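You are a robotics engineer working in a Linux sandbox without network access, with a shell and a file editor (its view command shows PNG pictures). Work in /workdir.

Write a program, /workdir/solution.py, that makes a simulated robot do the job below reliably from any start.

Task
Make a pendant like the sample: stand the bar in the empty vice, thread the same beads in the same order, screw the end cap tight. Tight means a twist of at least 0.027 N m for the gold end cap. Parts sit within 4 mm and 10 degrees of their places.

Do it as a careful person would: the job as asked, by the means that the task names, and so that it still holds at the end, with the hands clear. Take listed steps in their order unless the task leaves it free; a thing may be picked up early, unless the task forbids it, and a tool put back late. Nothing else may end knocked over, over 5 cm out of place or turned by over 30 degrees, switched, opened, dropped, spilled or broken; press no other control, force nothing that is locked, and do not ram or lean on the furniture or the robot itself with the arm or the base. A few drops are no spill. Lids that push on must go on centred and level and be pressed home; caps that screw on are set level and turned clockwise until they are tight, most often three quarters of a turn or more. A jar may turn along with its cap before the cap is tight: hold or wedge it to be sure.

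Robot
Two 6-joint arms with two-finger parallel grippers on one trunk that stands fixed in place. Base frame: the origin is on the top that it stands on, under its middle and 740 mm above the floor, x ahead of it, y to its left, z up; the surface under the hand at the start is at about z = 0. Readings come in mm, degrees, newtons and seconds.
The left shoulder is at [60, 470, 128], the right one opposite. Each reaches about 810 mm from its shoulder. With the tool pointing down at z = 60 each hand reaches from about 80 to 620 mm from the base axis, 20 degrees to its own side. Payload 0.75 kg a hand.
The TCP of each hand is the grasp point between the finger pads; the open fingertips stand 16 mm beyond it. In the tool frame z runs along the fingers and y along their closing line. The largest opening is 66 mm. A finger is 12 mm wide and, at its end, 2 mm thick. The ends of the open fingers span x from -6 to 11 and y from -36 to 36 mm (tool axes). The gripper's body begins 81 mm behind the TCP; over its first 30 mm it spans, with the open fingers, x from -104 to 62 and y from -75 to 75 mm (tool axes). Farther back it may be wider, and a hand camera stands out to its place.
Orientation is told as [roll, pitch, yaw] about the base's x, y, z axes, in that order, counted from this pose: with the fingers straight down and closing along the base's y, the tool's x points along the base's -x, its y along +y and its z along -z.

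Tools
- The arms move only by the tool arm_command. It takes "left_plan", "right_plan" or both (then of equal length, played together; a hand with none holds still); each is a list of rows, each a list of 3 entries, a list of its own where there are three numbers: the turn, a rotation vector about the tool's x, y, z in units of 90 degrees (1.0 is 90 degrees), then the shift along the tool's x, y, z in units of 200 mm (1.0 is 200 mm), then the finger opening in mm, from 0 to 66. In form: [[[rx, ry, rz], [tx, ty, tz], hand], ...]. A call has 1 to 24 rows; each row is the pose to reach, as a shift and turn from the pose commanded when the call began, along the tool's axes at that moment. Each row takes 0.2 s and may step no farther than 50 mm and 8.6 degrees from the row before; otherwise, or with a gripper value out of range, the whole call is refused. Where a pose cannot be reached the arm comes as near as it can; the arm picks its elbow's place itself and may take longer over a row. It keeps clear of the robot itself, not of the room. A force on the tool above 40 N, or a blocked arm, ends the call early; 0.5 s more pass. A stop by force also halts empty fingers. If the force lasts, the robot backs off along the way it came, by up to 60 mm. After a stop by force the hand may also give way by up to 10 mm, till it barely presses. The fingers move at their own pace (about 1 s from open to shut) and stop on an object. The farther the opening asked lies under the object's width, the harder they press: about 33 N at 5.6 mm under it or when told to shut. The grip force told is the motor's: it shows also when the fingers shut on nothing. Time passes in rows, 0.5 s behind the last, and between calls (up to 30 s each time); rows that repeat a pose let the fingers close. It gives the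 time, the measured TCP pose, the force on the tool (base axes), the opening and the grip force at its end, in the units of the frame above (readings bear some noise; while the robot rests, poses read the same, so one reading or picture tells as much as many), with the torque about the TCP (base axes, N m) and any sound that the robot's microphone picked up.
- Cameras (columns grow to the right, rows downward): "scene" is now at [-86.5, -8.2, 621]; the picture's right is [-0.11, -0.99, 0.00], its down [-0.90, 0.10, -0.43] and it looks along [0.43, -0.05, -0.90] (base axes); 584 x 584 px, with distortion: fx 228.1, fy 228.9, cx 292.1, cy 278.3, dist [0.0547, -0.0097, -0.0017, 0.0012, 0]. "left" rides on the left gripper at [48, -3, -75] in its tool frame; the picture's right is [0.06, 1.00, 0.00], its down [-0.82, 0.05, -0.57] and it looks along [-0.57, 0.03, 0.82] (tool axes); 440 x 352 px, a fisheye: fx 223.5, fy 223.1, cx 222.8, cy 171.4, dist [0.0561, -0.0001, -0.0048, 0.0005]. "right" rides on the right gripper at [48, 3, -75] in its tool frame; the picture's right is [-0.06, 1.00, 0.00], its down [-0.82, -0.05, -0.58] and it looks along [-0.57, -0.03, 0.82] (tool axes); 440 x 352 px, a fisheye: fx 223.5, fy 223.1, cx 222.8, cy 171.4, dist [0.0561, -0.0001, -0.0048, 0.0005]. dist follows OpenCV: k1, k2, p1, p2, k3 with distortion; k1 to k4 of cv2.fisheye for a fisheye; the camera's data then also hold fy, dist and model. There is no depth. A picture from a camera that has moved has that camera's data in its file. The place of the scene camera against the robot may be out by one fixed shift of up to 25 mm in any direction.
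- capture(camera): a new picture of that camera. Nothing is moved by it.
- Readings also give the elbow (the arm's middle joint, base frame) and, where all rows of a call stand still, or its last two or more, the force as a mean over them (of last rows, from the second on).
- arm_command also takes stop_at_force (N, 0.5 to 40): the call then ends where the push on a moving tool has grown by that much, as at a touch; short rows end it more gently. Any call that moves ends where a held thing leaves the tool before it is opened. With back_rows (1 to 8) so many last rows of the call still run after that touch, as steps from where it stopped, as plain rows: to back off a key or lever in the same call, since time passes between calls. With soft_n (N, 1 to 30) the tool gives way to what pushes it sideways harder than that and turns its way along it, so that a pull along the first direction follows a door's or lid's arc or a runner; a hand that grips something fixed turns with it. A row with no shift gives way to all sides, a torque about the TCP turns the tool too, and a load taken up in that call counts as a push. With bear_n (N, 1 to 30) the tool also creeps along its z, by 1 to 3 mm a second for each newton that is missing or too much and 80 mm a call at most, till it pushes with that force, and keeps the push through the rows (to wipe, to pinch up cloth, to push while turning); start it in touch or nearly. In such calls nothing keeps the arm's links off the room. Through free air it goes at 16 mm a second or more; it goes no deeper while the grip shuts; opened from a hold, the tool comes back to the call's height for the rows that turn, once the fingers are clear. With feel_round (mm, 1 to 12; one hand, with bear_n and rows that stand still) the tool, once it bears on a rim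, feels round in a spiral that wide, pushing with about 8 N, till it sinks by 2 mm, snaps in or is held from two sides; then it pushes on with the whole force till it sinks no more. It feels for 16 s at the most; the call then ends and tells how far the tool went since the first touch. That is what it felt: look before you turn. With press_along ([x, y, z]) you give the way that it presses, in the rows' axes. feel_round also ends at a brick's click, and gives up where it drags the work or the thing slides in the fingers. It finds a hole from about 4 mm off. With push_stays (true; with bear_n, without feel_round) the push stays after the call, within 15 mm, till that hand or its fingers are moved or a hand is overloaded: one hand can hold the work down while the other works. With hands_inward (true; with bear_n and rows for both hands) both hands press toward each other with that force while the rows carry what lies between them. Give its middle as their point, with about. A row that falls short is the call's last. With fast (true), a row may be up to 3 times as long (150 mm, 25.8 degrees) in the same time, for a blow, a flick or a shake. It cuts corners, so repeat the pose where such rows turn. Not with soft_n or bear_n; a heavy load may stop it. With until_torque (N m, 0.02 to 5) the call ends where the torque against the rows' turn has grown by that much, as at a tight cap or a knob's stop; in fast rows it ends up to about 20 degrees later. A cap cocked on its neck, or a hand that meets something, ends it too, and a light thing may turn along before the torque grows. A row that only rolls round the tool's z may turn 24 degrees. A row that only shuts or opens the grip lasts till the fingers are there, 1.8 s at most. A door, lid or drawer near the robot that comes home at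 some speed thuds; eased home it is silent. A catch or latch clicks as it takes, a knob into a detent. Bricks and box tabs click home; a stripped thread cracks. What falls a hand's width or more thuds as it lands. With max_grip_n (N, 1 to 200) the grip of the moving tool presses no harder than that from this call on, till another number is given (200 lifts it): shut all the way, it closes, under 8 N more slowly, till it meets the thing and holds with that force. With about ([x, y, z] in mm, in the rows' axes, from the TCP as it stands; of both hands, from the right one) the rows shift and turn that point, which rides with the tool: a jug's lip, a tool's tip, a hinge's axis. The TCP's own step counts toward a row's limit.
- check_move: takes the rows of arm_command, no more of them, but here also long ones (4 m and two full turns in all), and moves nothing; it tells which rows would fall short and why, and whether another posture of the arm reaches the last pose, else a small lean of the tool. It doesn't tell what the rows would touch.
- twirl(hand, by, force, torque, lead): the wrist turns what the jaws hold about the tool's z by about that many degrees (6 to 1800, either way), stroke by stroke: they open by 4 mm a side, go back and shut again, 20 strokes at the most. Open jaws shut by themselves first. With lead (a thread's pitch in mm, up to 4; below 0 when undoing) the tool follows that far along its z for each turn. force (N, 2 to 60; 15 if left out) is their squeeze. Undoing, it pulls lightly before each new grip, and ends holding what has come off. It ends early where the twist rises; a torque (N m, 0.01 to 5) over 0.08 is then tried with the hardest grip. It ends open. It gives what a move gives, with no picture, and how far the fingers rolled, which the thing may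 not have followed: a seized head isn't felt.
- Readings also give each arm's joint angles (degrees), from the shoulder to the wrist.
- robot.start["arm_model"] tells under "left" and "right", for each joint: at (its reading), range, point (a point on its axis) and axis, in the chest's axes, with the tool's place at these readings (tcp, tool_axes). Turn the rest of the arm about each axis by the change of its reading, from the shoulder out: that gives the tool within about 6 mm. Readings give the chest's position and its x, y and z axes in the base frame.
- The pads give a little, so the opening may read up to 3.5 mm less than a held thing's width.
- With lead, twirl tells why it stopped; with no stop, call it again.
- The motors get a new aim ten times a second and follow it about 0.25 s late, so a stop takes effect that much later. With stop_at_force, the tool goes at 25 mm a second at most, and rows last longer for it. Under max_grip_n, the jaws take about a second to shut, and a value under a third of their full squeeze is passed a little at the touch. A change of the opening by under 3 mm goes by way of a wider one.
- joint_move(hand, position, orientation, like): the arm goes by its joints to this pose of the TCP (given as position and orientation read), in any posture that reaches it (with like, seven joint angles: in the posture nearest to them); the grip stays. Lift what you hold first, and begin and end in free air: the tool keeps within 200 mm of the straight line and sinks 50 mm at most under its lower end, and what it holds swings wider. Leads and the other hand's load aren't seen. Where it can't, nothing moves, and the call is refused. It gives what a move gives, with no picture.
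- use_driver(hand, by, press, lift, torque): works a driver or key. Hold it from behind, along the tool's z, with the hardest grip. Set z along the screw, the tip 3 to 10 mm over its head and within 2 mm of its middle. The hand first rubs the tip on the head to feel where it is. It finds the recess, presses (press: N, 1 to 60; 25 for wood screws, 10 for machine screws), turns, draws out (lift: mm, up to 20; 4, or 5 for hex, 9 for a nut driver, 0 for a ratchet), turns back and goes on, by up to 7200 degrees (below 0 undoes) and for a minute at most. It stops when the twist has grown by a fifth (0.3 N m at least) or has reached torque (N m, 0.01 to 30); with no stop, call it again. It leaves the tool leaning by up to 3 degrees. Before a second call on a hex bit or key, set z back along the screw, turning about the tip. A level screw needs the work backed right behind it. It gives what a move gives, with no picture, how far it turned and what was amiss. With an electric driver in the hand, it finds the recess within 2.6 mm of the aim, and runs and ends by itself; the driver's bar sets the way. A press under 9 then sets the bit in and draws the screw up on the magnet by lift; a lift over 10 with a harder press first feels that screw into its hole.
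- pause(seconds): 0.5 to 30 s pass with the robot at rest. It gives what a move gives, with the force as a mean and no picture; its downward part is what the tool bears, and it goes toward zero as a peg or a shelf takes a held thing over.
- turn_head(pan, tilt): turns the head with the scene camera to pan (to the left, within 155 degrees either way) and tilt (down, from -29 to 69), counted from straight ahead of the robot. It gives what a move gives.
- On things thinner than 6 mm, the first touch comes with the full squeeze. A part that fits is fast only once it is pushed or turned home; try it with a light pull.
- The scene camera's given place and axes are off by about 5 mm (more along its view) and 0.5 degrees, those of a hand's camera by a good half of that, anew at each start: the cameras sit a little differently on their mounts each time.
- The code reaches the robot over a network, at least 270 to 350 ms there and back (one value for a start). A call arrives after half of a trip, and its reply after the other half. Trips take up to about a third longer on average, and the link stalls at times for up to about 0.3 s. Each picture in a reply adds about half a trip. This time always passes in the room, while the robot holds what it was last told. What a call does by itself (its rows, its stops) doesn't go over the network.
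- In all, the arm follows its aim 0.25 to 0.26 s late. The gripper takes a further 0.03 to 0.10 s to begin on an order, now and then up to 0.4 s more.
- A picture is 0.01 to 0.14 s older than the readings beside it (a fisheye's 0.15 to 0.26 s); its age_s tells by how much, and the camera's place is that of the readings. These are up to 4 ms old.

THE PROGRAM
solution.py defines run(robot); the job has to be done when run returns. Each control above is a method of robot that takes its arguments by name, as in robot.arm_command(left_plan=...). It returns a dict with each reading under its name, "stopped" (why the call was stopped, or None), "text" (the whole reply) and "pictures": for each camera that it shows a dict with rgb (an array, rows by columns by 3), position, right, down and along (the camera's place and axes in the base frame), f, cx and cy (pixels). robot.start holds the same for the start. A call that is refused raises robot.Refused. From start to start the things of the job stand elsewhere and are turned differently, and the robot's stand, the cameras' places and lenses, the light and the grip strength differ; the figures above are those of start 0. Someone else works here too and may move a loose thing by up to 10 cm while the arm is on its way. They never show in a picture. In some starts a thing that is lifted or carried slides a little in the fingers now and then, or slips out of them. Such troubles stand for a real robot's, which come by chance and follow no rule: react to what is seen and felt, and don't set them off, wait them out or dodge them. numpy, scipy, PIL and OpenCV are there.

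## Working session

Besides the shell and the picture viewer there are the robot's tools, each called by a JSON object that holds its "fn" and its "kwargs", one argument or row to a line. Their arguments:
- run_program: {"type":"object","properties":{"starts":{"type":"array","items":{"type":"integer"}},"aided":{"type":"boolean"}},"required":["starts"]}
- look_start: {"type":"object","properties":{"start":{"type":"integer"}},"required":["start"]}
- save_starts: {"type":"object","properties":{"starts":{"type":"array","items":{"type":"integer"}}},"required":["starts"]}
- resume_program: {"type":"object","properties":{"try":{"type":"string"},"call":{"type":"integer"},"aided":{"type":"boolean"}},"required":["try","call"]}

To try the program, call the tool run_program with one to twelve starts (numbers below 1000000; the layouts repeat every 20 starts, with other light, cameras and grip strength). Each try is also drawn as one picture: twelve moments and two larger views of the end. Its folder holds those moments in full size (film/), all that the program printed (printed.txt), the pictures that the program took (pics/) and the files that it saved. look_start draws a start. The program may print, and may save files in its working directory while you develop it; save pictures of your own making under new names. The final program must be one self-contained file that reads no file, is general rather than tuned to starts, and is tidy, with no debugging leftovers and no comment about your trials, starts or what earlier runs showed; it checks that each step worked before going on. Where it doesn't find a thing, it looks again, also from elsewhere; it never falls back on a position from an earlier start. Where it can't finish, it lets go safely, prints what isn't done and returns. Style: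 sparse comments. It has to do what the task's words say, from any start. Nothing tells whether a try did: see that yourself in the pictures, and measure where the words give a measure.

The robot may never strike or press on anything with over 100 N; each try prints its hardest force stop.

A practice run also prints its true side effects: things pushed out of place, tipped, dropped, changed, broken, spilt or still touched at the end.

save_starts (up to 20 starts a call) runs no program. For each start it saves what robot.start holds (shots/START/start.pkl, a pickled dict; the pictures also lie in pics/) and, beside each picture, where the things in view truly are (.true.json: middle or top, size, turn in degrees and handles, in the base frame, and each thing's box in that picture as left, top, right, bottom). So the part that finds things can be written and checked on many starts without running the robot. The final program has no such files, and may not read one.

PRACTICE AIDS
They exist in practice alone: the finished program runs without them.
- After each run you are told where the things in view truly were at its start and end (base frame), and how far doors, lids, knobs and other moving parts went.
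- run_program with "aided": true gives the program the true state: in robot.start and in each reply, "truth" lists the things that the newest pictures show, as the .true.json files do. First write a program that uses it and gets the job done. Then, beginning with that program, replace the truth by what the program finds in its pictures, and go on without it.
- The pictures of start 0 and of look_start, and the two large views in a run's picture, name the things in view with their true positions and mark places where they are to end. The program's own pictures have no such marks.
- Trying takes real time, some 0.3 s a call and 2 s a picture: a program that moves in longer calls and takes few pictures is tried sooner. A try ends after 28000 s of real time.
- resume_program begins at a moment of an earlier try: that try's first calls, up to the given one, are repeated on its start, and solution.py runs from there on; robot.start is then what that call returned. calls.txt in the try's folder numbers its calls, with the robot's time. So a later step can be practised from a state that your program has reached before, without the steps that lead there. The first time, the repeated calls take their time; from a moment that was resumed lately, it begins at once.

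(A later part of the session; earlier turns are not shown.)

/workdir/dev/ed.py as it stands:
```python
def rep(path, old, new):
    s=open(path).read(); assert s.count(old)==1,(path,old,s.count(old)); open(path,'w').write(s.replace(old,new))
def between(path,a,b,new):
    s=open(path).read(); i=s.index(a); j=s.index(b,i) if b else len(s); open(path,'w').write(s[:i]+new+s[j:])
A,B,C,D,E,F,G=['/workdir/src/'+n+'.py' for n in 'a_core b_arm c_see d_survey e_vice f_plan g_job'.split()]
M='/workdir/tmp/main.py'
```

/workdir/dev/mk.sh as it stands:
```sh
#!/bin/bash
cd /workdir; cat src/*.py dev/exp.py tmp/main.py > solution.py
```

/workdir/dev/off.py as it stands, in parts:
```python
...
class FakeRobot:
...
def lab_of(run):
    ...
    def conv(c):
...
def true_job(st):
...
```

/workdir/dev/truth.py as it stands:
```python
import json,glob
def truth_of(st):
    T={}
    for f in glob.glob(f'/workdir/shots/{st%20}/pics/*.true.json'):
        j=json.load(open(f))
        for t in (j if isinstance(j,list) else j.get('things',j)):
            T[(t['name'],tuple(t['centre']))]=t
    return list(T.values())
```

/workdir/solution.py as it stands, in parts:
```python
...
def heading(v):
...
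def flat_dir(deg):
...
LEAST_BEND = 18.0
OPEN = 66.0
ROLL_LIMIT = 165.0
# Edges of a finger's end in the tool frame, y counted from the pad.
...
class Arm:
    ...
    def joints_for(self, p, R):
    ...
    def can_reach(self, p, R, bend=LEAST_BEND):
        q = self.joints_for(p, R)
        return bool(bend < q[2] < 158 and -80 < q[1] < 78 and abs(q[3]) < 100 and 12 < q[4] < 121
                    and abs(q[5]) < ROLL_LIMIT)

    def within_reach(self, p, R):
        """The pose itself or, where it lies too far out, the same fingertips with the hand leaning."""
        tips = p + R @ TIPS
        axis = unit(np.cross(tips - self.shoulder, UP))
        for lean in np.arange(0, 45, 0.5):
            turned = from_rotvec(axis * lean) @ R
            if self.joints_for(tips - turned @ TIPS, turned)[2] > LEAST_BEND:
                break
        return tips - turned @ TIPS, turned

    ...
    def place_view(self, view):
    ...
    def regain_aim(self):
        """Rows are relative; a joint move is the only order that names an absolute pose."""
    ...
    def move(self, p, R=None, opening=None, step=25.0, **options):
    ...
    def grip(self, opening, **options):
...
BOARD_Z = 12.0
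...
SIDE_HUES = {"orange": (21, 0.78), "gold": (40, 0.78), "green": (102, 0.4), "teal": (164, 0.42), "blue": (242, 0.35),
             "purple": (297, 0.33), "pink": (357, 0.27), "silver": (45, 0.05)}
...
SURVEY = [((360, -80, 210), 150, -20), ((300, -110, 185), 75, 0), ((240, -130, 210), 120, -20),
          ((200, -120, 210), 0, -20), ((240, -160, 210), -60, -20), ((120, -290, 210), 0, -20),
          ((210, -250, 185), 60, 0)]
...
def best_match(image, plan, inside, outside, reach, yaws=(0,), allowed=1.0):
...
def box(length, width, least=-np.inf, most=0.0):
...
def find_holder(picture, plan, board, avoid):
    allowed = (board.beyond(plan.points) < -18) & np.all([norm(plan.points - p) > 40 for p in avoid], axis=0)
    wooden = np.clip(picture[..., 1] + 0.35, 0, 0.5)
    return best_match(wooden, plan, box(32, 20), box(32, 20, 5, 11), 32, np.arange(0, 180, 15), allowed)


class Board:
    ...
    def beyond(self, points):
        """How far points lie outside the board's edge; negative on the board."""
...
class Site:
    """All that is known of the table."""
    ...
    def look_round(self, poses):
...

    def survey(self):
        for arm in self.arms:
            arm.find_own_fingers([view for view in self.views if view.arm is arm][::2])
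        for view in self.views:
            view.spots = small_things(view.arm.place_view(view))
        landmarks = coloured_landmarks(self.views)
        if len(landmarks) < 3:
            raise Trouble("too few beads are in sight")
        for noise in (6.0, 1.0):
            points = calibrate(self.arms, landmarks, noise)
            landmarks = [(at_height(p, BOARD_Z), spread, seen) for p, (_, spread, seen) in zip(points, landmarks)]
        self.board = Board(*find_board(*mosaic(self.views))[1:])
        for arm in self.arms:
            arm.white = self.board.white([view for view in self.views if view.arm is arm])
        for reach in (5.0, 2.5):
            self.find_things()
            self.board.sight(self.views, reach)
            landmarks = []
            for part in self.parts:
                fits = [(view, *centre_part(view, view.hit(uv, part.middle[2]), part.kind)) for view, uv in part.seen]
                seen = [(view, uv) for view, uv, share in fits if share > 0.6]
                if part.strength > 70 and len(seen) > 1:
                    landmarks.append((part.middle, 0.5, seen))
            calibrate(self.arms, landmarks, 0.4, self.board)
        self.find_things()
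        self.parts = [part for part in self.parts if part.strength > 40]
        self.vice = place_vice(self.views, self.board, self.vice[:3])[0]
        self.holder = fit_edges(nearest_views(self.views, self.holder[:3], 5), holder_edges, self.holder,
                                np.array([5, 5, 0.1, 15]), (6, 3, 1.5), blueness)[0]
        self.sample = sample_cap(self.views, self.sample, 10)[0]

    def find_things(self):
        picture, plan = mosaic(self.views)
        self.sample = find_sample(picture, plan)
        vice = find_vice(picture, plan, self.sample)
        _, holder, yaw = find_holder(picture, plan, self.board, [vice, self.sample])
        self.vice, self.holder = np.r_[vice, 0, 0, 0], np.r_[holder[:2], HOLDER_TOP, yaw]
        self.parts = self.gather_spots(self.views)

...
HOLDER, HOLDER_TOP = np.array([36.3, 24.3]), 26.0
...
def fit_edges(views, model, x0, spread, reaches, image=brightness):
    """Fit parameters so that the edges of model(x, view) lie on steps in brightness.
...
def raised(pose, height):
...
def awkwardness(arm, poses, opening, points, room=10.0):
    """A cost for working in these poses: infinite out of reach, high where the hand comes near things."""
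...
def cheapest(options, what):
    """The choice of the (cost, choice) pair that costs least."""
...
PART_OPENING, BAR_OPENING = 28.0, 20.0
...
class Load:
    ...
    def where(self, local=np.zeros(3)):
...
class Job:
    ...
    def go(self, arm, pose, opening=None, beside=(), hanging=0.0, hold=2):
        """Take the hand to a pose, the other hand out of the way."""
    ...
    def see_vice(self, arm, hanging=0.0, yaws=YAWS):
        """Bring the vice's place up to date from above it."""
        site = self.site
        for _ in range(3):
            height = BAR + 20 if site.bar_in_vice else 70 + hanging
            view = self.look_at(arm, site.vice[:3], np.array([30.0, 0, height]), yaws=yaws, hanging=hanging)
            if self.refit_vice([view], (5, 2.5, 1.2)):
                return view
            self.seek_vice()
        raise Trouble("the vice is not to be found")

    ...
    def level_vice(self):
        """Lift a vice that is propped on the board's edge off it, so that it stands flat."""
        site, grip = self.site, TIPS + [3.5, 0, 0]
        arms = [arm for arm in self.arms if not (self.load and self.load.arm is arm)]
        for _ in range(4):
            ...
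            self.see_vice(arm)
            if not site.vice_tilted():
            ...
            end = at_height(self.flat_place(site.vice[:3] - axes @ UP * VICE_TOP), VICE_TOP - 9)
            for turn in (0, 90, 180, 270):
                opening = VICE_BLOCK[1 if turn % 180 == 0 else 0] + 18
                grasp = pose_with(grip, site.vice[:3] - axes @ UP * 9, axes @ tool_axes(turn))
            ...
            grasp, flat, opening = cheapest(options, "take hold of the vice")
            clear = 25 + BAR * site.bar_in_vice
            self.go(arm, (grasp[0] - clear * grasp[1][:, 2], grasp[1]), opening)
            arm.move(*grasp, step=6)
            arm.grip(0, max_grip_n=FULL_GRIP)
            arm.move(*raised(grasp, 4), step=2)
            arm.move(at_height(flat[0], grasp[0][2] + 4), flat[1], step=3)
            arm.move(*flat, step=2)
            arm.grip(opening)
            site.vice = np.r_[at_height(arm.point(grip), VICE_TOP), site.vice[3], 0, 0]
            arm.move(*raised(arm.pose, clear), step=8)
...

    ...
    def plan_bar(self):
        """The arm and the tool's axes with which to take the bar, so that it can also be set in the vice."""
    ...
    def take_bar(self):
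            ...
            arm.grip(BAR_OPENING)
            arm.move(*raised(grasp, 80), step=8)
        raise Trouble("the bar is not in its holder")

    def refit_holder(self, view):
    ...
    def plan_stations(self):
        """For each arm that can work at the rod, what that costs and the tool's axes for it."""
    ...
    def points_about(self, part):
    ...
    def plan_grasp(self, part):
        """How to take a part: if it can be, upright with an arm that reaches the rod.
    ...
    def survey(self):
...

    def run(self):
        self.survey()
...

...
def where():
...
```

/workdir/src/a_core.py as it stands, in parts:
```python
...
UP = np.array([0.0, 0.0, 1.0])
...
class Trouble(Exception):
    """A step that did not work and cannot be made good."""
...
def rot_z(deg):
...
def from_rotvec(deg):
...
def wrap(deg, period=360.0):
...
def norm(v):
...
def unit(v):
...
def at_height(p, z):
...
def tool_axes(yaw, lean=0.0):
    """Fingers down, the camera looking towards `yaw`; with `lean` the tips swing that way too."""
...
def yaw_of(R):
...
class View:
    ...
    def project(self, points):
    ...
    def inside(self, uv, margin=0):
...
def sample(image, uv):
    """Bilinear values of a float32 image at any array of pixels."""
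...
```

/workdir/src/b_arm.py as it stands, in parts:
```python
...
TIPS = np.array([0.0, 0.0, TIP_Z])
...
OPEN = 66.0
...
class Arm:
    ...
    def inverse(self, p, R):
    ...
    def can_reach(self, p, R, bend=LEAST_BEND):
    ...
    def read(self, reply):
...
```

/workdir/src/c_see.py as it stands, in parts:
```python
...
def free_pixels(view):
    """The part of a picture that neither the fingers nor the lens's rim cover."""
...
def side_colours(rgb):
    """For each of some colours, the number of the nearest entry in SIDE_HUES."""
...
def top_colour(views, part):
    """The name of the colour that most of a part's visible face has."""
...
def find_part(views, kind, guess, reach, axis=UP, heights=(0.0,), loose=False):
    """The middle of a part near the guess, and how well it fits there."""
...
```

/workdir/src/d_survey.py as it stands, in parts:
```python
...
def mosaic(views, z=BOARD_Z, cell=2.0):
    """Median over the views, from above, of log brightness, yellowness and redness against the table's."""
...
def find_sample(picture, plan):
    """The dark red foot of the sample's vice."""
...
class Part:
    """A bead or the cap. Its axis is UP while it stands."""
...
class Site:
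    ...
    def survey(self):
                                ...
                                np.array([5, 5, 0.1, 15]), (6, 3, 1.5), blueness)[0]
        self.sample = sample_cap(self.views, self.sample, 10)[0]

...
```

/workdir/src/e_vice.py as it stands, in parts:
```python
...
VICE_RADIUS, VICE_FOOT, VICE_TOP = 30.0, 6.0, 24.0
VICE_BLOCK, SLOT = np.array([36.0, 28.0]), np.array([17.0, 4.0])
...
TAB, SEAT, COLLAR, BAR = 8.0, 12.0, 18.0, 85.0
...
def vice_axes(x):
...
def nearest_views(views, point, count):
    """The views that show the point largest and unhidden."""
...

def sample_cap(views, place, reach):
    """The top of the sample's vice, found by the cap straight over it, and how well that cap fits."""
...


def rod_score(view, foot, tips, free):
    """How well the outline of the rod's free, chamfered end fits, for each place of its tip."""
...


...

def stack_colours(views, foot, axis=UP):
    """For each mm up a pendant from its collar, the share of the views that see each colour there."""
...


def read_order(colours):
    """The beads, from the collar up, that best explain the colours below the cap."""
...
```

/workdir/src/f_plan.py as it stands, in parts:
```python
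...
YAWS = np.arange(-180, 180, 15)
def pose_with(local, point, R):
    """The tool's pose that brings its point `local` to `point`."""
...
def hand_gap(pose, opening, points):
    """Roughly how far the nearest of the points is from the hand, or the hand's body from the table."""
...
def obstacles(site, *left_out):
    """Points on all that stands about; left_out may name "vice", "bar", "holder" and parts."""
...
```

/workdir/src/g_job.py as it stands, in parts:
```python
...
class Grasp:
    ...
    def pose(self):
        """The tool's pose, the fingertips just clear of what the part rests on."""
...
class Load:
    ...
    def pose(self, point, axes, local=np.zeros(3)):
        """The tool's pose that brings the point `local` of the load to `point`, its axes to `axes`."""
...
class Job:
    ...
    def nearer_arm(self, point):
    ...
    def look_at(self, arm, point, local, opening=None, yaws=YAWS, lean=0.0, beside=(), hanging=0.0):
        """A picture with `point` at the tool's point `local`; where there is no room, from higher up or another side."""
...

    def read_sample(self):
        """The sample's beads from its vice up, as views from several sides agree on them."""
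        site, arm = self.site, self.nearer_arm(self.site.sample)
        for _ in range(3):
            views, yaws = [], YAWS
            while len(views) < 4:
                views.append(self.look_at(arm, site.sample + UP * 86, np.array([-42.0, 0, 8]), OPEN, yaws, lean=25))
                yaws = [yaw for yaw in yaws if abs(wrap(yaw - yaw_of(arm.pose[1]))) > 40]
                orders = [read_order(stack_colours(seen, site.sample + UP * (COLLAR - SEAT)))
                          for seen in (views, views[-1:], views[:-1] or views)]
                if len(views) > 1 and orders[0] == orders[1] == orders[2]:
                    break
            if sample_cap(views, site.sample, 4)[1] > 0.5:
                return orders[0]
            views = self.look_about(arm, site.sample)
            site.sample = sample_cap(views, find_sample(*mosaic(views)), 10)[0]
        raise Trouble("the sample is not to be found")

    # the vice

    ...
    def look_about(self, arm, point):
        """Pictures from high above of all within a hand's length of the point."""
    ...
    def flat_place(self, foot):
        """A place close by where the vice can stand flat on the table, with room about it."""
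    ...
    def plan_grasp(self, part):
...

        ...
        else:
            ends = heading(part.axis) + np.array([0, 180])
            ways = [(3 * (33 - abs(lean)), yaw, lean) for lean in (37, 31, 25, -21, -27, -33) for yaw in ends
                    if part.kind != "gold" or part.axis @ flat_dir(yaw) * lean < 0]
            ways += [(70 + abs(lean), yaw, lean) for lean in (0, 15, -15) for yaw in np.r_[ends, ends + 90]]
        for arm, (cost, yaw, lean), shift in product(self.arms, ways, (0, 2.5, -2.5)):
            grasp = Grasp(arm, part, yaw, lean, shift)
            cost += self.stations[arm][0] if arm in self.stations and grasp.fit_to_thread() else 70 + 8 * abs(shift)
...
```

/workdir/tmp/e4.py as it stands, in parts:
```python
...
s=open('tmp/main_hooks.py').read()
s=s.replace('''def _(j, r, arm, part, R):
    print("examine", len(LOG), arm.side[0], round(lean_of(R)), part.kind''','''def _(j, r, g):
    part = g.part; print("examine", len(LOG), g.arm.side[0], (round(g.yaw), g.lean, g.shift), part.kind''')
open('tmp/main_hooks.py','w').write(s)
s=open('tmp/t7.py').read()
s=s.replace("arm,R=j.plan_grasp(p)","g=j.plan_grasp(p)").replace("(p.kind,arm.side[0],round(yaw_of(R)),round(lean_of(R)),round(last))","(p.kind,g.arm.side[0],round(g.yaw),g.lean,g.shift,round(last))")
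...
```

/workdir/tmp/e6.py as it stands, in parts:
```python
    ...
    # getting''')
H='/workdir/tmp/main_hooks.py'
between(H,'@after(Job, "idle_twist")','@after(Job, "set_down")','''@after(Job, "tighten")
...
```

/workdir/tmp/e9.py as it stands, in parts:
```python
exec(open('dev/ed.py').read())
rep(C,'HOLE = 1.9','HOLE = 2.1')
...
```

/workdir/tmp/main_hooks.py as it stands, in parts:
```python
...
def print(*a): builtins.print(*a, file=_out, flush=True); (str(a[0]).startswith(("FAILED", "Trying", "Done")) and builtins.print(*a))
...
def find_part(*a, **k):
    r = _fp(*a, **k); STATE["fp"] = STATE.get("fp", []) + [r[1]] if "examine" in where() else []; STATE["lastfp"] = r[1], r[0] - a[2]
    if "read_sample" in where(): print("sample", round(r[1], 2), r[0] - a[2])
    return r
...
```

View /workdir/tmp/m.png

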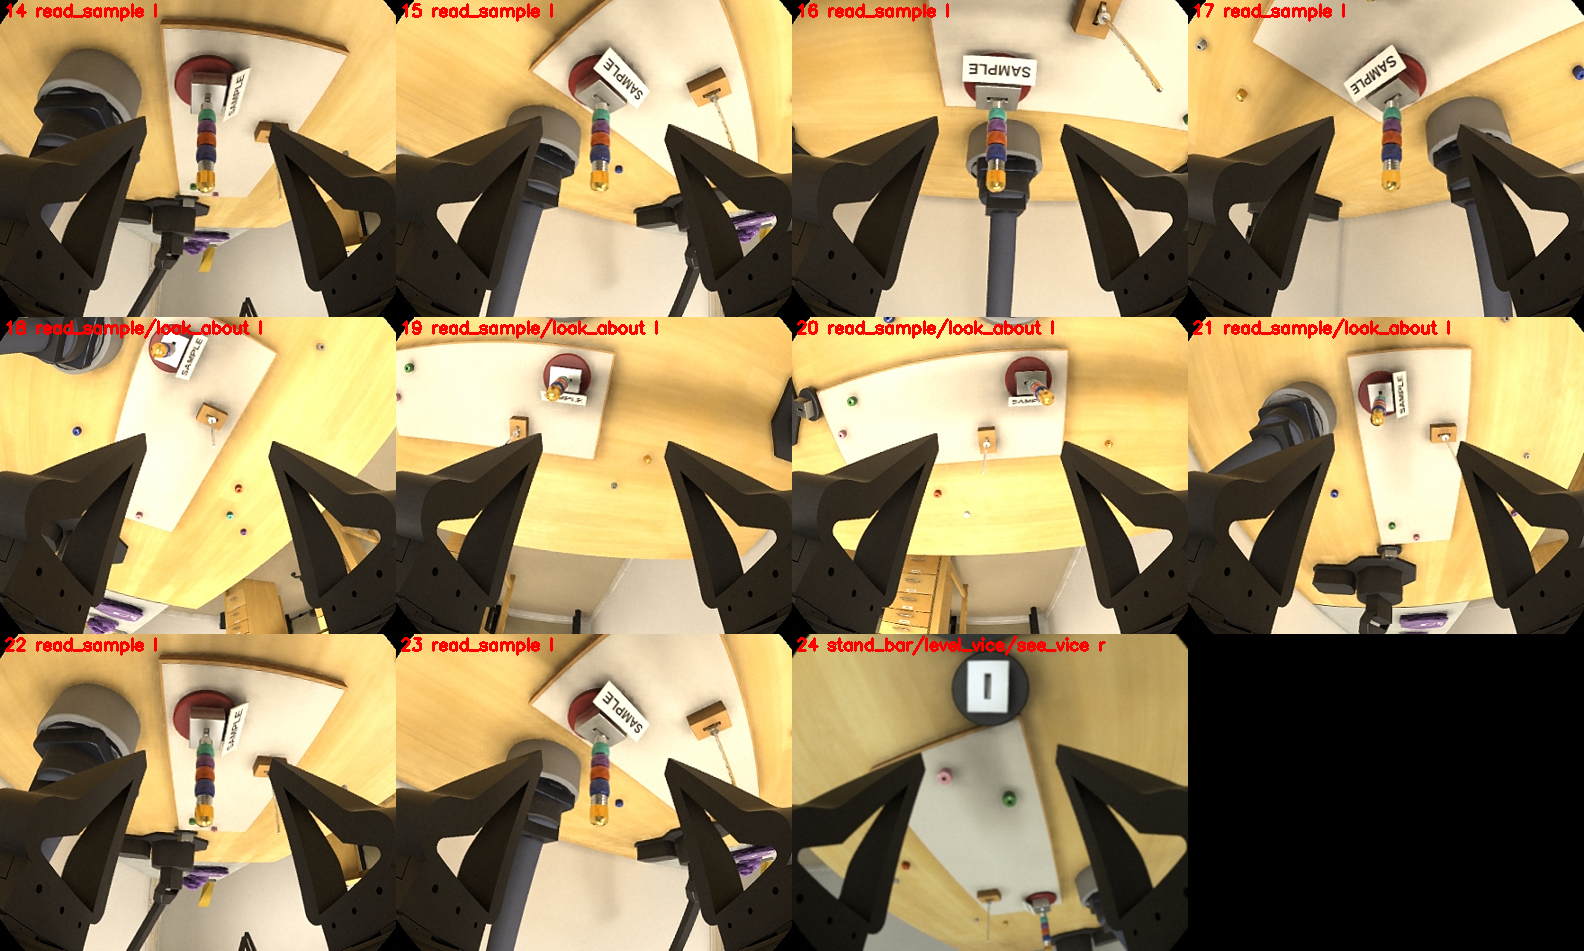

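```bash
cd /workdir; cat > tmp/t18.py <<'EOF'
exec(open('dev/off.py').read())
good='silver teal purple orange blue silver'.split()
T=pickle.load(open('tmp/truths.pkl','rb'))
ims=[];n=0;bad=[0,0]
for run in sorted(glob.glob('runs/0[23]*')):
    run=run[5:]
    try: arms,views,conv=lab_of(run)
    except Exception as e: continue
    line=run; 
    for v in views:
        if v.tag!='read_sample': continue
        t=[t for t in v.truth if t['name'].startswith('sample pendant')]
        if not t: continue
        place=at_height(conv(t[0]['centre']),BOARD_Z+VICE_TOP)+np.r_[np.random.randn(2)*1.5,0]
        a=read_order(stack_colours([v],place+UP*(COLLAR-SEAT)))==good
        cap=place+UP*(BAR-SEAT)
        seen,fit=find_part([v],'gold',cap,9,heights=(-6,0,6))
        shift=np.cross(unit(seen-v.pos),unit(cap-v.pos))
        v.R=from_rotvec(np.degrees(shift))@v.R
        col=stack_colours([v],place+UP*(COLLAR-SEAT)); o=read_order(col); b=o==good
        line+=f" | {a:d}{b:d} {fit:.1f} {np.degrees(norm(shift)):.1f} {top_colour([v],Part('gold',cap))[0]}"+('' if b else str(o)); n+=1; bad[0]+=not a; bad[1]+=not b
    if line!=run: print(line)
print(n,bad)
EOF
python3 tmp/t18.py
```

```text
020_start12 | 11 2.7 0.4 g | 11 2.1 0.2 g
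020_start5 | 11 2.5 1.4 g | 11 1.9 0.5 g | 11 2.1 1.7 g | 11 1.9 1.0 g
020_start8 | 11 2.4 0.6 g | 11 1.8 0.4 g | 11 1.9 0.8 g
021_start12 | 11 2.8 0.9 g | 11 2.1 0.3 g
021_start5 | 11 2.4 0.9 g | 11 1.9 0.5 g
021_start8 | 11 2.5 0.7 g | 11 1.7 1.6 g
027_start20 | 11 1.7 0.4 g | 11 1.4 0.1 g
027_start21 | 11 2.1 0.9 g | 11 1.9 1.4 g
027_start24 | 11 2.4 1.0 g | 11 1.9 0.8 g
027_start26 | 11 2.3 0.6 g | 11 1.9 0.4 g
027_start29 | 11 2.0 0.7 g | 01 1.5 0.6 g
027_start30 | 11 2.0 0.4 g | 11 2.0 1.0 g
027_start33 | 11 1.7 0.4 g | 11 2.4 1.3 g | 11 1.6 0.4 g
027_start36 | 01 2.4 1.0 g | 11 1.6 1.0 g
032_start42 | 11 2.2 0.6 g | 11 2.1 0.9 g
032_start43 | 11 1.9 0.6 g | 01 2.0 1.2 g
032_start45 | 01 2.2 0.7 g | 11 1.8 0.7 g
032_start47 | 11 2.0 1.7 g | 01 2.1 0.6 g
032_start48 | 11 2.7 0.7 g | 11 2.2 0.2 g
032_start50 | 11 1.8 1.0 g | 11 2.0 0.6 g
032_start54 | 11 2.2 1.0 g | 01 1.9 1.6 g
032_start56 | 01 2.1 0.7 g | 11 1.8 1.6 g | 01 2.7 0.8 g | 11 1.5 0.9 g | 01 2.1 1.0 g | 11 1.8 1.3 g
52 [9, 0]
```

```bash
cd /workdir; cat > tmp/e10.py <<'EOF'
exec(open('dev/ed.py').read())
between(G,'    def read_sample','    # the vice','''    def read_sample(self):
        """The sample's beads from its vice up, once two views from different sides agree on them."""
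        site, arm, orders = self.site, self.nearer_arm(self.site.sample), []
        for _ in range(3):
            yaws = YAWS
            for _ in range(4):
                view = self.look_at(arm, site.sample + UP * 86, np.array([-42.0, 0, 8]), OPEN, yaws, lean=25)
                yaws = [yaw for yaw in yaws if abs(wrap(yaw - yaw_of(arm.pose[1]))) > 40]
                if centre_on_sample(view, site.sample):
                    orders.append(read_order(stack_colours(view, site.sample + UP * (COLLAR - SEAT))))
                    if orders[-1] in orders[:-1]:
                        return orders[-1]
            views = self.look_about(arm, site.sample)
            site.sample = place_sample(views, find_sample(*mosaic(views)))
        raise Trouble("the sample is not to be found")

''')
between(E,'def sample_cap','def rod_score','''def place_sample(views, place):
    """The top of the sample's vice, found by the cap straight over it."""
    cap = at_height(place, BOARD_Z + VICE_TOP - SEAT + BAR)
    return at_height(find_part(nearest_views(views, cap, 5), "gold", cap, 10)[0], BOARD_Z + VICE_TOP)


def centre_on_sample(view, place):
    """Turn a view's camera till the sample's cap shows where it should. False if the cap is not there."""
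    cap = place + UP * (BAR - SEAT)
    seen, fit = find_part([view], "gold", cap, 9, heights=(-6, 0, 6))
    view.R = from_rotvec(np.degrees(np.cross(unit(seen - view.pos), unit(cap - view.pos)))) @ view.R
    return fit > 1 and top_colour([view], Part("gold", cap)) == "gold"


''')
between(E,'def stack_colours','def read_order','''def stack_colours(view, collar):
    """For each colour, how much of it shows at each mm up a pendant from its collar."""
    heights = np.arange(0.5, BAR - COLLAR + 12)
    votes = np.zeros((len(heights), len(SIDE_HUES)))
    front = unit(at_height(view.pos - collar, 0))
    for turn in (-20, 0, 20):
        uv = view.project(collar + heights[:, None] * UP + 6.3 * rot_z(turn) @ front)
        seen = view.inside(uv, 2) & (sample(free_pixels(view), uv) > 0.9)
        votes[np.arange(len(uv)), side_colours(sample(view.rgb.astype(np.float32), uv) / view.arm.white)] += seen
    return dict(zip(SIDE_HUES, votes.T))


''')
rep(D,'self.sample = sample_cap(self.views, self.sample, 10)[0]','self.sample = place_sample(self.views, self.sample)')
EOF
python3 tmp/e10.py; cat > tmp/t19.py <<'EOF'
exec(open('dev/off.py').read())
j=true_job(16); s=j.site
s.vice=np.array([95.18,-336.24,30.6,71.27,13.75,0.91])
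print(s.board.middle,s.board.yaw,[(p.kind,p.middle.round()) for p in s.parts])
axes=vice_axes(s.vice); grip=TIPS+[3.5,0,0]; points=obstacles(s,'vice','bar')
end=at_height(j.flat_place(s.vice[:3]-axes@UP*VICE_TOP),VICE_TOP-9); print(end, s.vice[:3]-axes@UP*VICE_TOP)
for arm in j.arms:
  for turn in (0,90,180,270):
    for lean in (-30,-15,0,15,30):
        opening=VICE_BLOCK[1 if turn%180==0 else 0]+18
        g=pose_with(grip,s.vice[:3]-axes@UP*9,axes@tool_axes(turn,lean)); f=pose_with(grip,end,tool_axes(s.vice[3]+turn,lean))
        if arm.can_reach(*g) or arm.side=='right': print(arm.side,turn,lean,[arm.can_reach(*p) for p in (g,f)],arm.inverse(*g).round(),arm.inverse(*f).round(),[round(hand_gap(p,opening,points),1) for p in (g,f)])
EOF
python3 tmp/t19.py; python3 -c "
import pickle;s=pickle.load(open('/workdir/shots/16/start.pkl','rb'));m=s['arm_model']['right'];print(m['range'])"
```

```text
[ 158. -116.   12.] 90.0 [('silver', array([361., -97.,   4.])), ('teal', array([ 324., -209.,    6.])), ('purple', array([ 381., -244.,    6.])), ('orange', array([ 303., -142.,    6.])), ('blue', array([  13., -150.,    6.])), ('silver', array([286., 117.,   4.])), ('gold', array([223., 158.,   6.])), ('pink', array([ 159., -276.,   18.])), ('green', array([ 111., -232.,   18.]))]
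[ 130.8  -342.54   15.  ] [  94.8  -330.54    7.29]
right 0 -30 [True, True] [ 69.  -2. 136.   5.  64.  -6.] [ 65.  11. 128.  -3.  70.  -4.] [np.float64(29.7), np.float64(27.9)]
right 0 -15 [True, True] [ 68. -16. 144.   6.  54.  -8.] [ 64.  -2. 136.  -2.  60.  -6.] [np.float64(21.2), np.float64(34.1)]
right 0 0 [True, True] [ 66. -31. 153.   9.  47. -11.] [ 61. -15. 145.   0.  50. -10.] [np.float64(-9.6), np.float64(22.0)]
right 0 15 [False, True] [ 61. -51. 162.  14.  43. -18.] [ 55. -30. 154.   6.  42. -20.] [np.float64(-24.2), np.float64(-8.6)]
right 0 30 [False, False] [ -54.  -71.  170.   33.  110. -120.] [ 37. -46. 163.  26.  40. -50.] [np.float64(-31.9), np.float64(-31.1)]
right 90 -30 [True, True] [118. -13. 148. -30.  59. -21.] [102.  -4. 145. -30.  59. -39.] [np.float64(-3.9), np.float64(9.5)]
right 90 -15 [True, True] [100. -27. 152. -19.  50. -48.] [ 84. -14. 146. -19.  53. -65.] [np.float64(-18.6), np.float64(9.5)]
right 90 0 [True, True] [ 68. -33. 154.   8.  47. -98.] [ 62. -16. 146.   0.  51. -99.] [np.float64(-28.7), np.float64(9.5)]
right 90 15 [True, True] [  38.  -23.  152.   29.   55. -142.] [  43.  -11.  144.   16.   55. -129.] [np.float64(-18.4), np.float64(10.0)]
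right 90 30 [False, True] [  23.   -7.  149.   36.   64. -165.] [  29.    0.  140.   24.   63. -148.] [np.float64(-7.3), np.float64(15.1)]
right 180 -30 [False, False] [-79. -67. 171.  18. 115.  33.] [ 32. -48. 164.  27.  43. 124.] [np.float64(-31.8), np.float64(-31.9)]
right 180 -15 [False, True] [ 59. -53. 163.  15.  45. 160.] [ 54. -32. 155.   7.  43. 159.] [np.float64(-31.2), np.float64(-26.8)]
right 180 0 [False, False] [ 65. -34. 154.   9.  48. 169.] [ 61. -17. 146.   0.  51. 169.] [np.float64(-23.6), np.float64(-18.7)]
right 180 15 [False, False] [ 68. -18. 145.   6.  55. 172.] [ 64.  -3. 137.  -2.  61. 174.] [np.float64(-21.5), np.float64(6.3)]
right 180 30 [False, False] [ 69.  -3. 137.   5.  64. 174.] [ 65.  10. 129.  -3.  71. 176.] [np.float64(5.9), np.float64(25.3)]
right 270 -30 [True, True] [ 22.  -5. 148.  35.  63.  13.] [ 28.   2. 139.  24.  63.  31.] [np.float64(-5.1), np.float64(15.1)]
right 270 -15 [True, True] [ 36. -21. 152.  29.  55.  35.] [ 41.  -9. 143.  16.  55.  49.] [np.float64(-16.2), np.float64(10.9)]
right 270 0 [True, True] [ 63. -32. 154.   9.  47.  76.] [ 60. -16. 146.   0.  50.  78.] [np.float64(-28.3), np.float64(9.5)]
right 270 15 [True, True] [ 96. -29. 152. -19.  50. 128.] [ 82. -15. 147. -19.  53. 112.] [np.float64(-21.5), np.float64(9.5)]
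right 270 30 [True, True] [116. -15. 149. -30.  60. 157.] [100.  -6. 145. -31.  60. 139.] [np.float64(-7.4), np.float64(9.5)]
[[-175.0, 175.0], [-104.0, 70.0], [0.0, 0.0], [2.0, 178.0], [-175.0, 175.0], [-105.0, 126.0], [-175.0, 175.0]]
```

```bash
cd /workdir; cat > tmp/e11.py <<'EOF'
exec(open('dev/ed.py').read())
between(G,'''            for turn in (0, 90, 180, 270):
                opening = VICE''','''            arm.move(*grasp, step=6)
            arm.grip(0''','''            clear = 25 + BAR * site.bar_in_vice
            for turn, lean in product((0, 90, 180, 270), (0, 15, -15, 30, -30)):
                opening = VICE_BLOCK[1 if turn % 180 == 0 else 0] + 18
                poses = [pose_with(grip, site.vice[:3] + axes @ UP * height, axes @ tool_axes(turn, lean)) for height in (clear, -9)]
                poses.append(pose_with(grip, end, tool_axes(site.vice[3] + turn, lean)))
                options.append((awkwardness(arm, poses, opening, points, 15.0) + abs(lean), (*poses, opening)))
            above, grasp, flat, opening = cheapest(options, "take hold of the vice")
            self.go(arm, above, opening)
''')
rep(B,'''            if self.joints_for(tips - turned @ TIPS, turned)[2] > LEAST_BEND:
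''','''            q = self.joints_for(tips - turned @ TIPS, turned)
            if q[2] > LEAST_BEND and q[4] < WRIST_LIMIT + 2:
''')
rep(B,'12 < q[4] < 121','12 < q[4] < WRIST_LIMIT')
rep(B,'ROLL_LIMIT = 165.0','WRIST_LIMIT, ROLL_LIMIT = 121.0, 165.0')
rep(G,'''        site = self.site
        arm, R = self.plan_bar()
        for _ in range(3):
''','''        site = self.site
        for _ in range(3):
            arm, R = self.plan_bar()
''')
rep(G,'''            arm.move(*raised(grasp, 80), step=8)
''','''            arm.move(*raised(grasp, 80), step=8)
            site.place_holder(self.look_about(arm, site.holder[:3]))
''')
rep(D,'''        self.holder = fit_edges(nearest_views(self.views, self.holder[:3], 5), holder_edges, self.holder,
                                np.array([5, 5, 0.1, 15]), (6, 3, 1.5), blueness)[0]
        self.sample = place_sample(self.views, self.sample)
''','''        self.place_holder(self.views)
        self.sample = place_sample(self.views, self.sample)

    def place_holder(self, views):
        holder = find_holder(*mosaic(views), self.board, [self.vice[:3], self.sample])
        self.holder = fit_edges(nearest_views(views, holder[:3], 5), holder_edges, holder,
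                                np.array([5, 5, 0.1, 15]), (6, 3, 1.5), blueness)[0]
''')
rep(D,'''        _, holder, yaw = find_holder(picture, plan, self.board, [vice, self.sample])
        self.vice, self.holder = np.r_[vice, 0, 0, 0], np.r_[holder[:2], HOLDER_TOP, yaw]
''','''        self.vice, self.holder = np.r_[vice, 0, 0, 0], find_holder(picture, plan, self.board, [vice, self.sample])
''')
rep(D,'''    allowed = (board.beyond(plan.points) < -18) & np.all([norm(plan.points - p) > 40 for p in avoid], axis=0)
    wooden = np.clip(picture[..., 1] + 0.35, 0, 0.5)
    return best_match(wooden, plan, box(32, 20), box(32, 20, 5, 11), 32, np.arange(0, 180, 15), allowed)
''','''    """The wooden block on the board: the middle of its top and its heading."""
    allowed = (board.beyond(plan.points) < -18) & np.all([norm((plan.points - p)[..., :2]) > 40 for p in avoid], axis=0)
    wooden = np.clip(picture[..., 1] + 0.35, 0, 0.5)
    _, place, yaw = best_match(wooden, plan, box(32, 20), box(32, 20, 5, 11), 32, np.arange(0, 180, 15), allowed)
    return np.r_[place[:2], HOLDER_TOP, yaw]
''')
rep(D,'''        if len(landmarks) < 3:
            raise Trouble("too few beads are in sight")
''','''        if len(landmarks) < 3:
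            return False
''')
rep(D,'''        self.sample = place_sample(self.views, self.sample)

''','''        self.sample = place_sample(self.views, self.sample)
        return True

''')
rep(D,'''    def survey(self):
''','''    def survey(self):
        """Calibrate the arms and find all things. False if too few beads are in sight for that."""
''')
between(G,'    def survey(self):','    def run(self):','''    def survey(self):
        for arm in self.arms:
            arm.regain_aim()
        for rise, turn in ((0, 0), (30, -25)):
            self.site.look_round([(place + UP * rise, yaw + turn, lean) for place, yaw, lean in SURVEY])
            if self.site.survey():
                self.busy = self.arms[1]
                return
        raise Trouble("too few beads are in sight")

''')
H='/workdir/tmp/main_hooks.py'
rep(H,'''    if "read_sample" in where(): print("sample", round(r[1], 2), r[0] - a[2])''','''    if "read_sample" in where(): print("sample", round(r[1], 2), (r[0] - a[2]).round(1))''')
EOF
python3 tmp/e11.py; cp tmp/main_hooks.py tmp/main.py; sh dev/mk.sh; python3 -m py_compile solution.py && cat > tmp/t20.py <<'EOF'
exec(open('dev/off.py').read())
import time
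for run in ['032_start56','032_start54']:
    arms,views,conv=lab_of(run)
    for a in arms.values(): a.offsets=np.zeros(6); a.flex=np.zeros(6); a.cam_R=a.told_cam_R
    s=Site(list(arms.values())); s.views=[v.arm.place_view(v) for v in views[:14]]
    t=time.time(); print(s.survey(), time.time()-t, [(p.kind,int(p.strength)) for p in s.parts], s.vice, s.holder, s.sample)
    for v in views[14:16]:
        v.arm.place_view(v); print(centre_on_sample(v,s.sample), read_order(stack_colours(v,s.sample+UP*(COLLAR-SEAT))))
j=true_job(14); j.site.parts=[p for p in j.site.parts if p.kind in('gold','pink','green')]; j.site.bar_in_vice=True; j.plan_stations()
p=[p for p in j.site.parts if p.kind=='gold'][0]; p.axis=flat_dir(-30); p.middle=p.middle+[1.5,0,0]
for k in range(4):
    g=j.plan_grasp(p); print(g.arm.side,g.yaw,g.lean,g.shift,hand_gap(g.pose(),PART_OPENING,j.points_about(p))); j.tried.append(g)
j=true_job(2); j.site.bar_in_vice=True; j.plan_stations()
p=[p for p in j.site.parts if p.kind=='blue'][0]; p.axis=flat_dir(10)
for k in range(4):
    g=j.plan_grasp(p); print(g.arm.side,g.yaw,g.lean,g.shift,hand_gap(g.pose(),PART_OPENING,j.points_about(p))); j.tried.append(g)
EOF
python3 tmp/t20.py
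```

```text
True 24.116231679916382 [('silver', 193), ('silver', 160), ('orange', 149), ('teal', 149), ('gold', 141), ('purple', 99), ('green', 99), ('pink', 99), ('blue', 99)] [  95.1  -336.99   30.79   70.71   14.54    0.31] [195.55 -40.02  26.01  -0.14] [114.38  19.62  36.  ]
True ['silver', 'teal', 'purple', 'orange', 'blue', 'silver']
True ['silver', 'teal', 'purple', 'orange', 'blue', 'silver']
True 20.098083972930908 [('blue', 224), ('silver', 191), ('teal', 172), ('orange', 149), ('purple', 124), ('pink', 99), ('silver', 99), ('green', 99), ('gold', 94)] [ 304.4  -174.21   22.78  118.74    0.     -0.  ] [219.83 -12.35  25.99   0.29] [139.62  47.75  36.  ]
True ['silver', 'teal', 'purple', 'orange', 'blue', 'silver']
True ['silver', 'teal', 'purple', 'orange', 'blue', 'silver']
right 150.0 37 0 5.412801563052962
right -29.999999999999996 -33 2.5 3.36895337340265
right 150.0 37 0 5.412801563052962
right -29.999999999999996 -33 2.5 3.36895337340265
right 190.0 37 -2.5 1.0118284243860494
right 190.0 37 -2.5 1.0118284243860494
right 190.0 37 -2.5 1.0118284243860494
right 190.0 37 -2.5 1.0118284243860494
```

```bash
cd /workdir; cat > tmp/e12.py <<'EOF'
exec(open('dev/ed.py').read())
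rep(G,'''            ends = heading(part.axis) + np.array([0, 180])
            ways = [(3 * (33 - abs(lean)), yaw, lean) for lean in (37, 31, 25, -21, -27, -33) for yaw in ends
                    if part.kind != "gold" or part.axis @ flat_dir(yaw) * lean < 0]
            ways += [(70 + abs(lean), yaw, lean) for lean in (0, 15, -15) for yaw in np.r_[ends, ends + 90]]
''','''            ends = heading(part.axis) + np.array([0, 180])
            ways = [(3 * (33 - abs(lean)), yaw, lean) for lean in (37, 31, 25, -21, -27, -33) for yaw in ends
                    if part.kind != "gold" or part.axis @ flat_dir(yaw) * lean < 0]
            ways += [(70 + abs(lean), yaw, lean) for lean in (0, 15, -15) for yaw in np.r_[ends, ends + 90]]
            ways = [(cost + abs(skew), yaw + skew, lean) for cost, yaw, lean in ways for skew in (0, 12, -12)]
''')
EOF
python3 tmp/e12.py; sh dev/mk.sh; sed -i 's/^for run in \[.*/for run in []:/' tmp/t20.py; time python3 tmp/t20.py
```

```text
right 150.0 37 0 5.412801563052962
right -29.999999999999996 -33 2.5 3.36895337340265
right 150.0 37 0 5.412801563052962
right -29.999999999999996 -33 2.5 3.36895337340265
right 178.0 37 -2.5 2.872186574301416
right -2.0 -33 2.5 1.5483393248240056
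right 178.0 37 -2.5 2.872186574301416
right -2.0 -33 2.5 1.5483393248240056
real	0m5.863s
user	0m5.847s
sys	0m0.128s
```

{"fn": "run_program", "kwargs": {
  "starts": [62,74,76,71],
  "aided": true
}}

```text
start 62: the program ran to its end; ended at 1235 s after 811 calls; force stops 0; side effects: none; picture: runs/035_start62/film.png
truly, at the start (base frame, mm): bead vice middle [293.0, 11.0, 24.0], turned 74.0 degrees; pendant bar middle [275.0, 86.0, 57.0], turned -179.0 degrees; silver spacer bead middle [159.0, 5.0, 16.0], turned 11.0 degrees; teal drum bead middle [188.0, -43.0, 18.0], turned -61.0 degrees; purple drum bead middle [206.0, -217.0, 6.0], turned 113.0 degrees; orange drum bead middle [367.0, 168.0, 6.0], turned -39.0 degrees; blue drum bead middle [323.0, -81.0, 7.0], turned -85.0 degrees; silver spacer bead middle [303.0, 103.0, 16.0], turned -148.0 degrees; gold end cap middle [111.0, 86.0, 6.0], turned 97.0 degrees; pink drum bead middle [238.0, -148.0, 18.0], turned 91.0 degrees; sample pendant middle [196.0, 147.0, 64.0], turned 91.0 degrees; beading board middle [236.0, 12.0, 13.0], turned 91.0 degrees; green drum bead middle [189.0, -105.0, 18.0], turned 91.0 degrees
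truly, at the end (base frame, mm): bead vice middle [294.0, 10.0, 24.0], turned 64.0 degrees; pendant bar middle [293.0, 10.0, 66.0], turned -118.0 degrees; teal drum bead middle [294.0, 10.0, 55.0], turned -53.0 degrees; purple drum bead middle [294.0, 10.0, 66.0], turned -153.0 degrees; orange drum bead middle [294.0, 10.0, 77.0], turned -78.0 degrees; blue drum bead middle [293.0, 9.0, 88.0], turned 136.0 degrees; silver spacer bead middle [293.0, 9.0, 98.0], turned -21.0 degrees; gold end cap middle [293.0, 10.0, 109.0], turned 116.0 degrees; sample pendant middle [196.0, 146.0, 64.0], turned 91.0 degrees; pink drum bead middle [238.0, -148.0, 18.0], turned 91.0 degrees; green drum bead middle [189.0, -105.0, 18.0], turned 91.0 degrees
Done: the cap took a twist of 0.063 N m.

start 74: the program ran to its end; ended at 1554 s after 968 calls; force stops 0; side effects: none; picture: runs/035_start74/film.png
truly, at the start (base frame, mm): bead vice middle [303.0, -177.0, 12.0], turned -61.0 degrees; pendant bar middle [219.0, -17.0, 57.0], turned -180.0 degrees; silver spacer bead middle [118.0, -27.0, 16.0], turned 136.0 degrees; teal drum bead middle [59.0, -123.0, 6.0], turned -79.0 degrees; purple drum bead middle [232.0, -208.0, 18.0], turned 101.0 degrees; orange drum bead middle [408.0, -145.0, 6.0], turned -172.0 degrees; blue drum bead middle [300.0, -98.0, 6.0], turned -97.0 degrees; gold end cap middle [267.0, -235.0, 6.0], turned -115.0 degrees; pink drum bead middle [179.0, -250.0, 18.0], turned 90.0 degrees; green drum bead middle [131.0, -206.0, 18.0], turned 90.0 degrees; beading board middle [179.0, -90.0, 13.0], turned 90.0 degrees
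truly, at the end (base frame, mm): bead vice middle [303.0, -176.0, 12.0], turned -77.0 degrees; pendant bar middle [304.0, -176.0, 54.0], turned 102.0 degrees; silver spacer bead middle [303.0, -176.0, 34.0], turned -40.0 degrees; teal drum bead middle [304.0, -176.0, 43.0], turned -128.0 degrees; purple drum bead middle [304.0, -175.0, 54.0], turned 69.0 degrees; orange drum bead middle [304.0, -176.0, 65.0], turned 173.0 degrees; blue drum bead middle [304.0, -175.0, 76.0], turned -129.0 degrees; gold end cap middle [304.0, -176.0, 97.0], turned -11.0 degrees; pink drum bead middle [177.0, -250.0, 18.0], turned 90.0 degrees; green drum bead middle [129.0, -206.0, 18.0], turned 90.0 degrees; beading board middle [178.0, -90.0, 13.0], turned 90.0 degrees; sample pendant middle [140.0, 45.0, 64.0], turned 90.0 degrees
Trying again: stopped in row 24 (right hand): the held thing left the tool; the commanded pose is now the measured one
Done: the cap took a twist of 0.085 N m.

start 76: the program ran to its end; ended at 1712 s after 936 calls; force stops 2, the hardest at 44 N; side effects: none; picture: runs/035_start76/film.png
truly, at the start (base frame, mm): bead vice middle [97.0, -336.0, 18.0], turned -109.0 degrees; pendant bar middle [198.0, -43.0, 57.0], turned -180.0 degrees; silver spacer bead middle [361.0, -97.0, 4.0], turned -64.0 degrees; teal drum bead middle [324.0, -209.0, 6.0], turned -154.0 degrees; purple drum bead middle [381.0, -244.0, 6.0], turned 133.0 degrees; orange drum bead middle [303.0, -142.0, 6.0], turned 144.0 degrees; blue drum bead middle [13.0, -150.0, 6.0], turned -106.0 degrees; silver spacer bead middle [286.0, 117.0, 4.0], turned -63.0 degrees; gold end cap middle [223.0, 158.0, 6.0], turned -9.0 degrees; pink drum bead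 middle [159.0, -276.0, 18.0], turned 90.0 degrees; green drum bead middle [111.0, -232.0, 18.0], turned 90.0 degrees
truly, at the end (base frame, mm): bead vice middle [132.0, -343.0, 12.0], turned -108.0 degrees; pendant bar middle [130.0, -342.0, 54.0], turned -108.0 degrees; silver spacer bead middle [130.0, -343.0, 34.0], turned -49.0 degrees; teal drum bead middle [130.0, -342.0, 43.0], turned -49.0 degrees; purple drum bead middle [129.0, -342.0, 54.0], turned 177.0 degrees; orange drum bead middle [129.0, -342.0, 65.0], turned 99.0 degrees; blue drum bead middle [113.0, -241.0, 18.0], turned 78.0 degrees; silver spacer bead middle [330.0, 48.0, 4.0], turned -64.0 degrees; gold end cap middle [223.0, 158.0, 6.0], turned -9.0 degrees; pink drum bead middle [159.0, -276.0, 18.0], turned 90.0 degrees; green drum bead middle [107.0, -223.0, 18.0], turned 89.0 degrees; beading board middle [158.0, -116.0, 13.0], turned 90.0 degrees
Trying again: stopped in row 8 (right hand): the force on the tool passed its limit at 44 N (the readings are from after the stop); the commanded pose is now the measured one
Trying again: the teal bead is not on the rod
Trying again: the orange bead is not on the rod
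Trying again: the blue bead is not on the rod
Trying again: the blue bead is not on the rod
Trying again: the blue bead is not on the rod
Trying again: the blue bead is not on the rod
Trying again: stopped in row 1 (right hand): the force on the tool passed its limit at 41 N (the readings are from after the stop); the commanded pose is now the measured one
Trying again: the blue bead is not on the rod
FAILED ['run', 'run', 'persist'] Trouble('too much has gone wrong')

start 71: the program ran to its end; ended at 1110 s after 670 calls; force stops 0; side effects: none; picture: runs/035_start71/film.png
truly, at the start (base frame, mm): bead vice middle [290.0, -22.0, 18.0], turned -77.0 degrees; pendant bar middle [220.0, -10.0, 57.0], turned 179.0 degrees; silver spacer bead middle [334.0, 96.0, 4.0], turned 37.0 degrees; teal drum bead middle [180.0, -13.0, 18.0], turned -130.0 degrees; purple drum bead middle [313.0, -84.0, 6.0], turned -62.0 degrees; orange drum bead middle [40.0, -296.0, 6.0], turned 61.0 degrees; blue drum bead middle [231.0, -102.0, 18.0], turned 8.0 degrees; silver spacer bead middle [302.0, -234.0, 4.0], turned 97.0 degrees; gold end cap middle [146.0, -86.0, 18.0], turned -80.0 degrees; pink drum bead middle [178.0, -243.0, 18.0], turned 89.0 degrees; beading board middle [180.0, -83.0, 13.0], turned 89.0 degrees; sample pendant middle [142.0, 52.0, 64.0], turned 89.0 degrees; green drum bead middle [130.0, -199.0, 18.0], turned 89.0 degrees
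truly, at the end (base frame, mm): bead vice middle [296.0, -21.0, 12.0], turned -78.0 degrees; pendant bar middle [296.0, -21.0, 54.0], turned 100.0 degrees; silver spacer bead middle [297.0, -20.0, 86.0], turned -148.0 degrees; teal drum bead middle [297.0, -20.0, 43.0], turned -59.0 degrees; purple drum bead middle [297.0, -20.0, 54.0], turned 24.0 degrees; orange drum bead middle [297.0, -20.0, 65.0], turned 24.0 degrees; blue drum bead middle [297.0, -20.0, 76.0], turned -37.0 degrees; gold end cap middle [297.0, -20.0, 97.0], turned -98.0 degrees; pink drum bead middle [178.0, -243.0, 18.0], turned 89.0 degrees; green drum bead middle [130.0, -199.0, 18.0], turned 89.0 degrees; beading board middle [180.0, -83.0, 13.0], turned 89.0 degrees; sample pendant middle [142.0, 52.0, 64.0], turned 89.0 degrees
Done: the cap took a twist of 0.079 N m.
```

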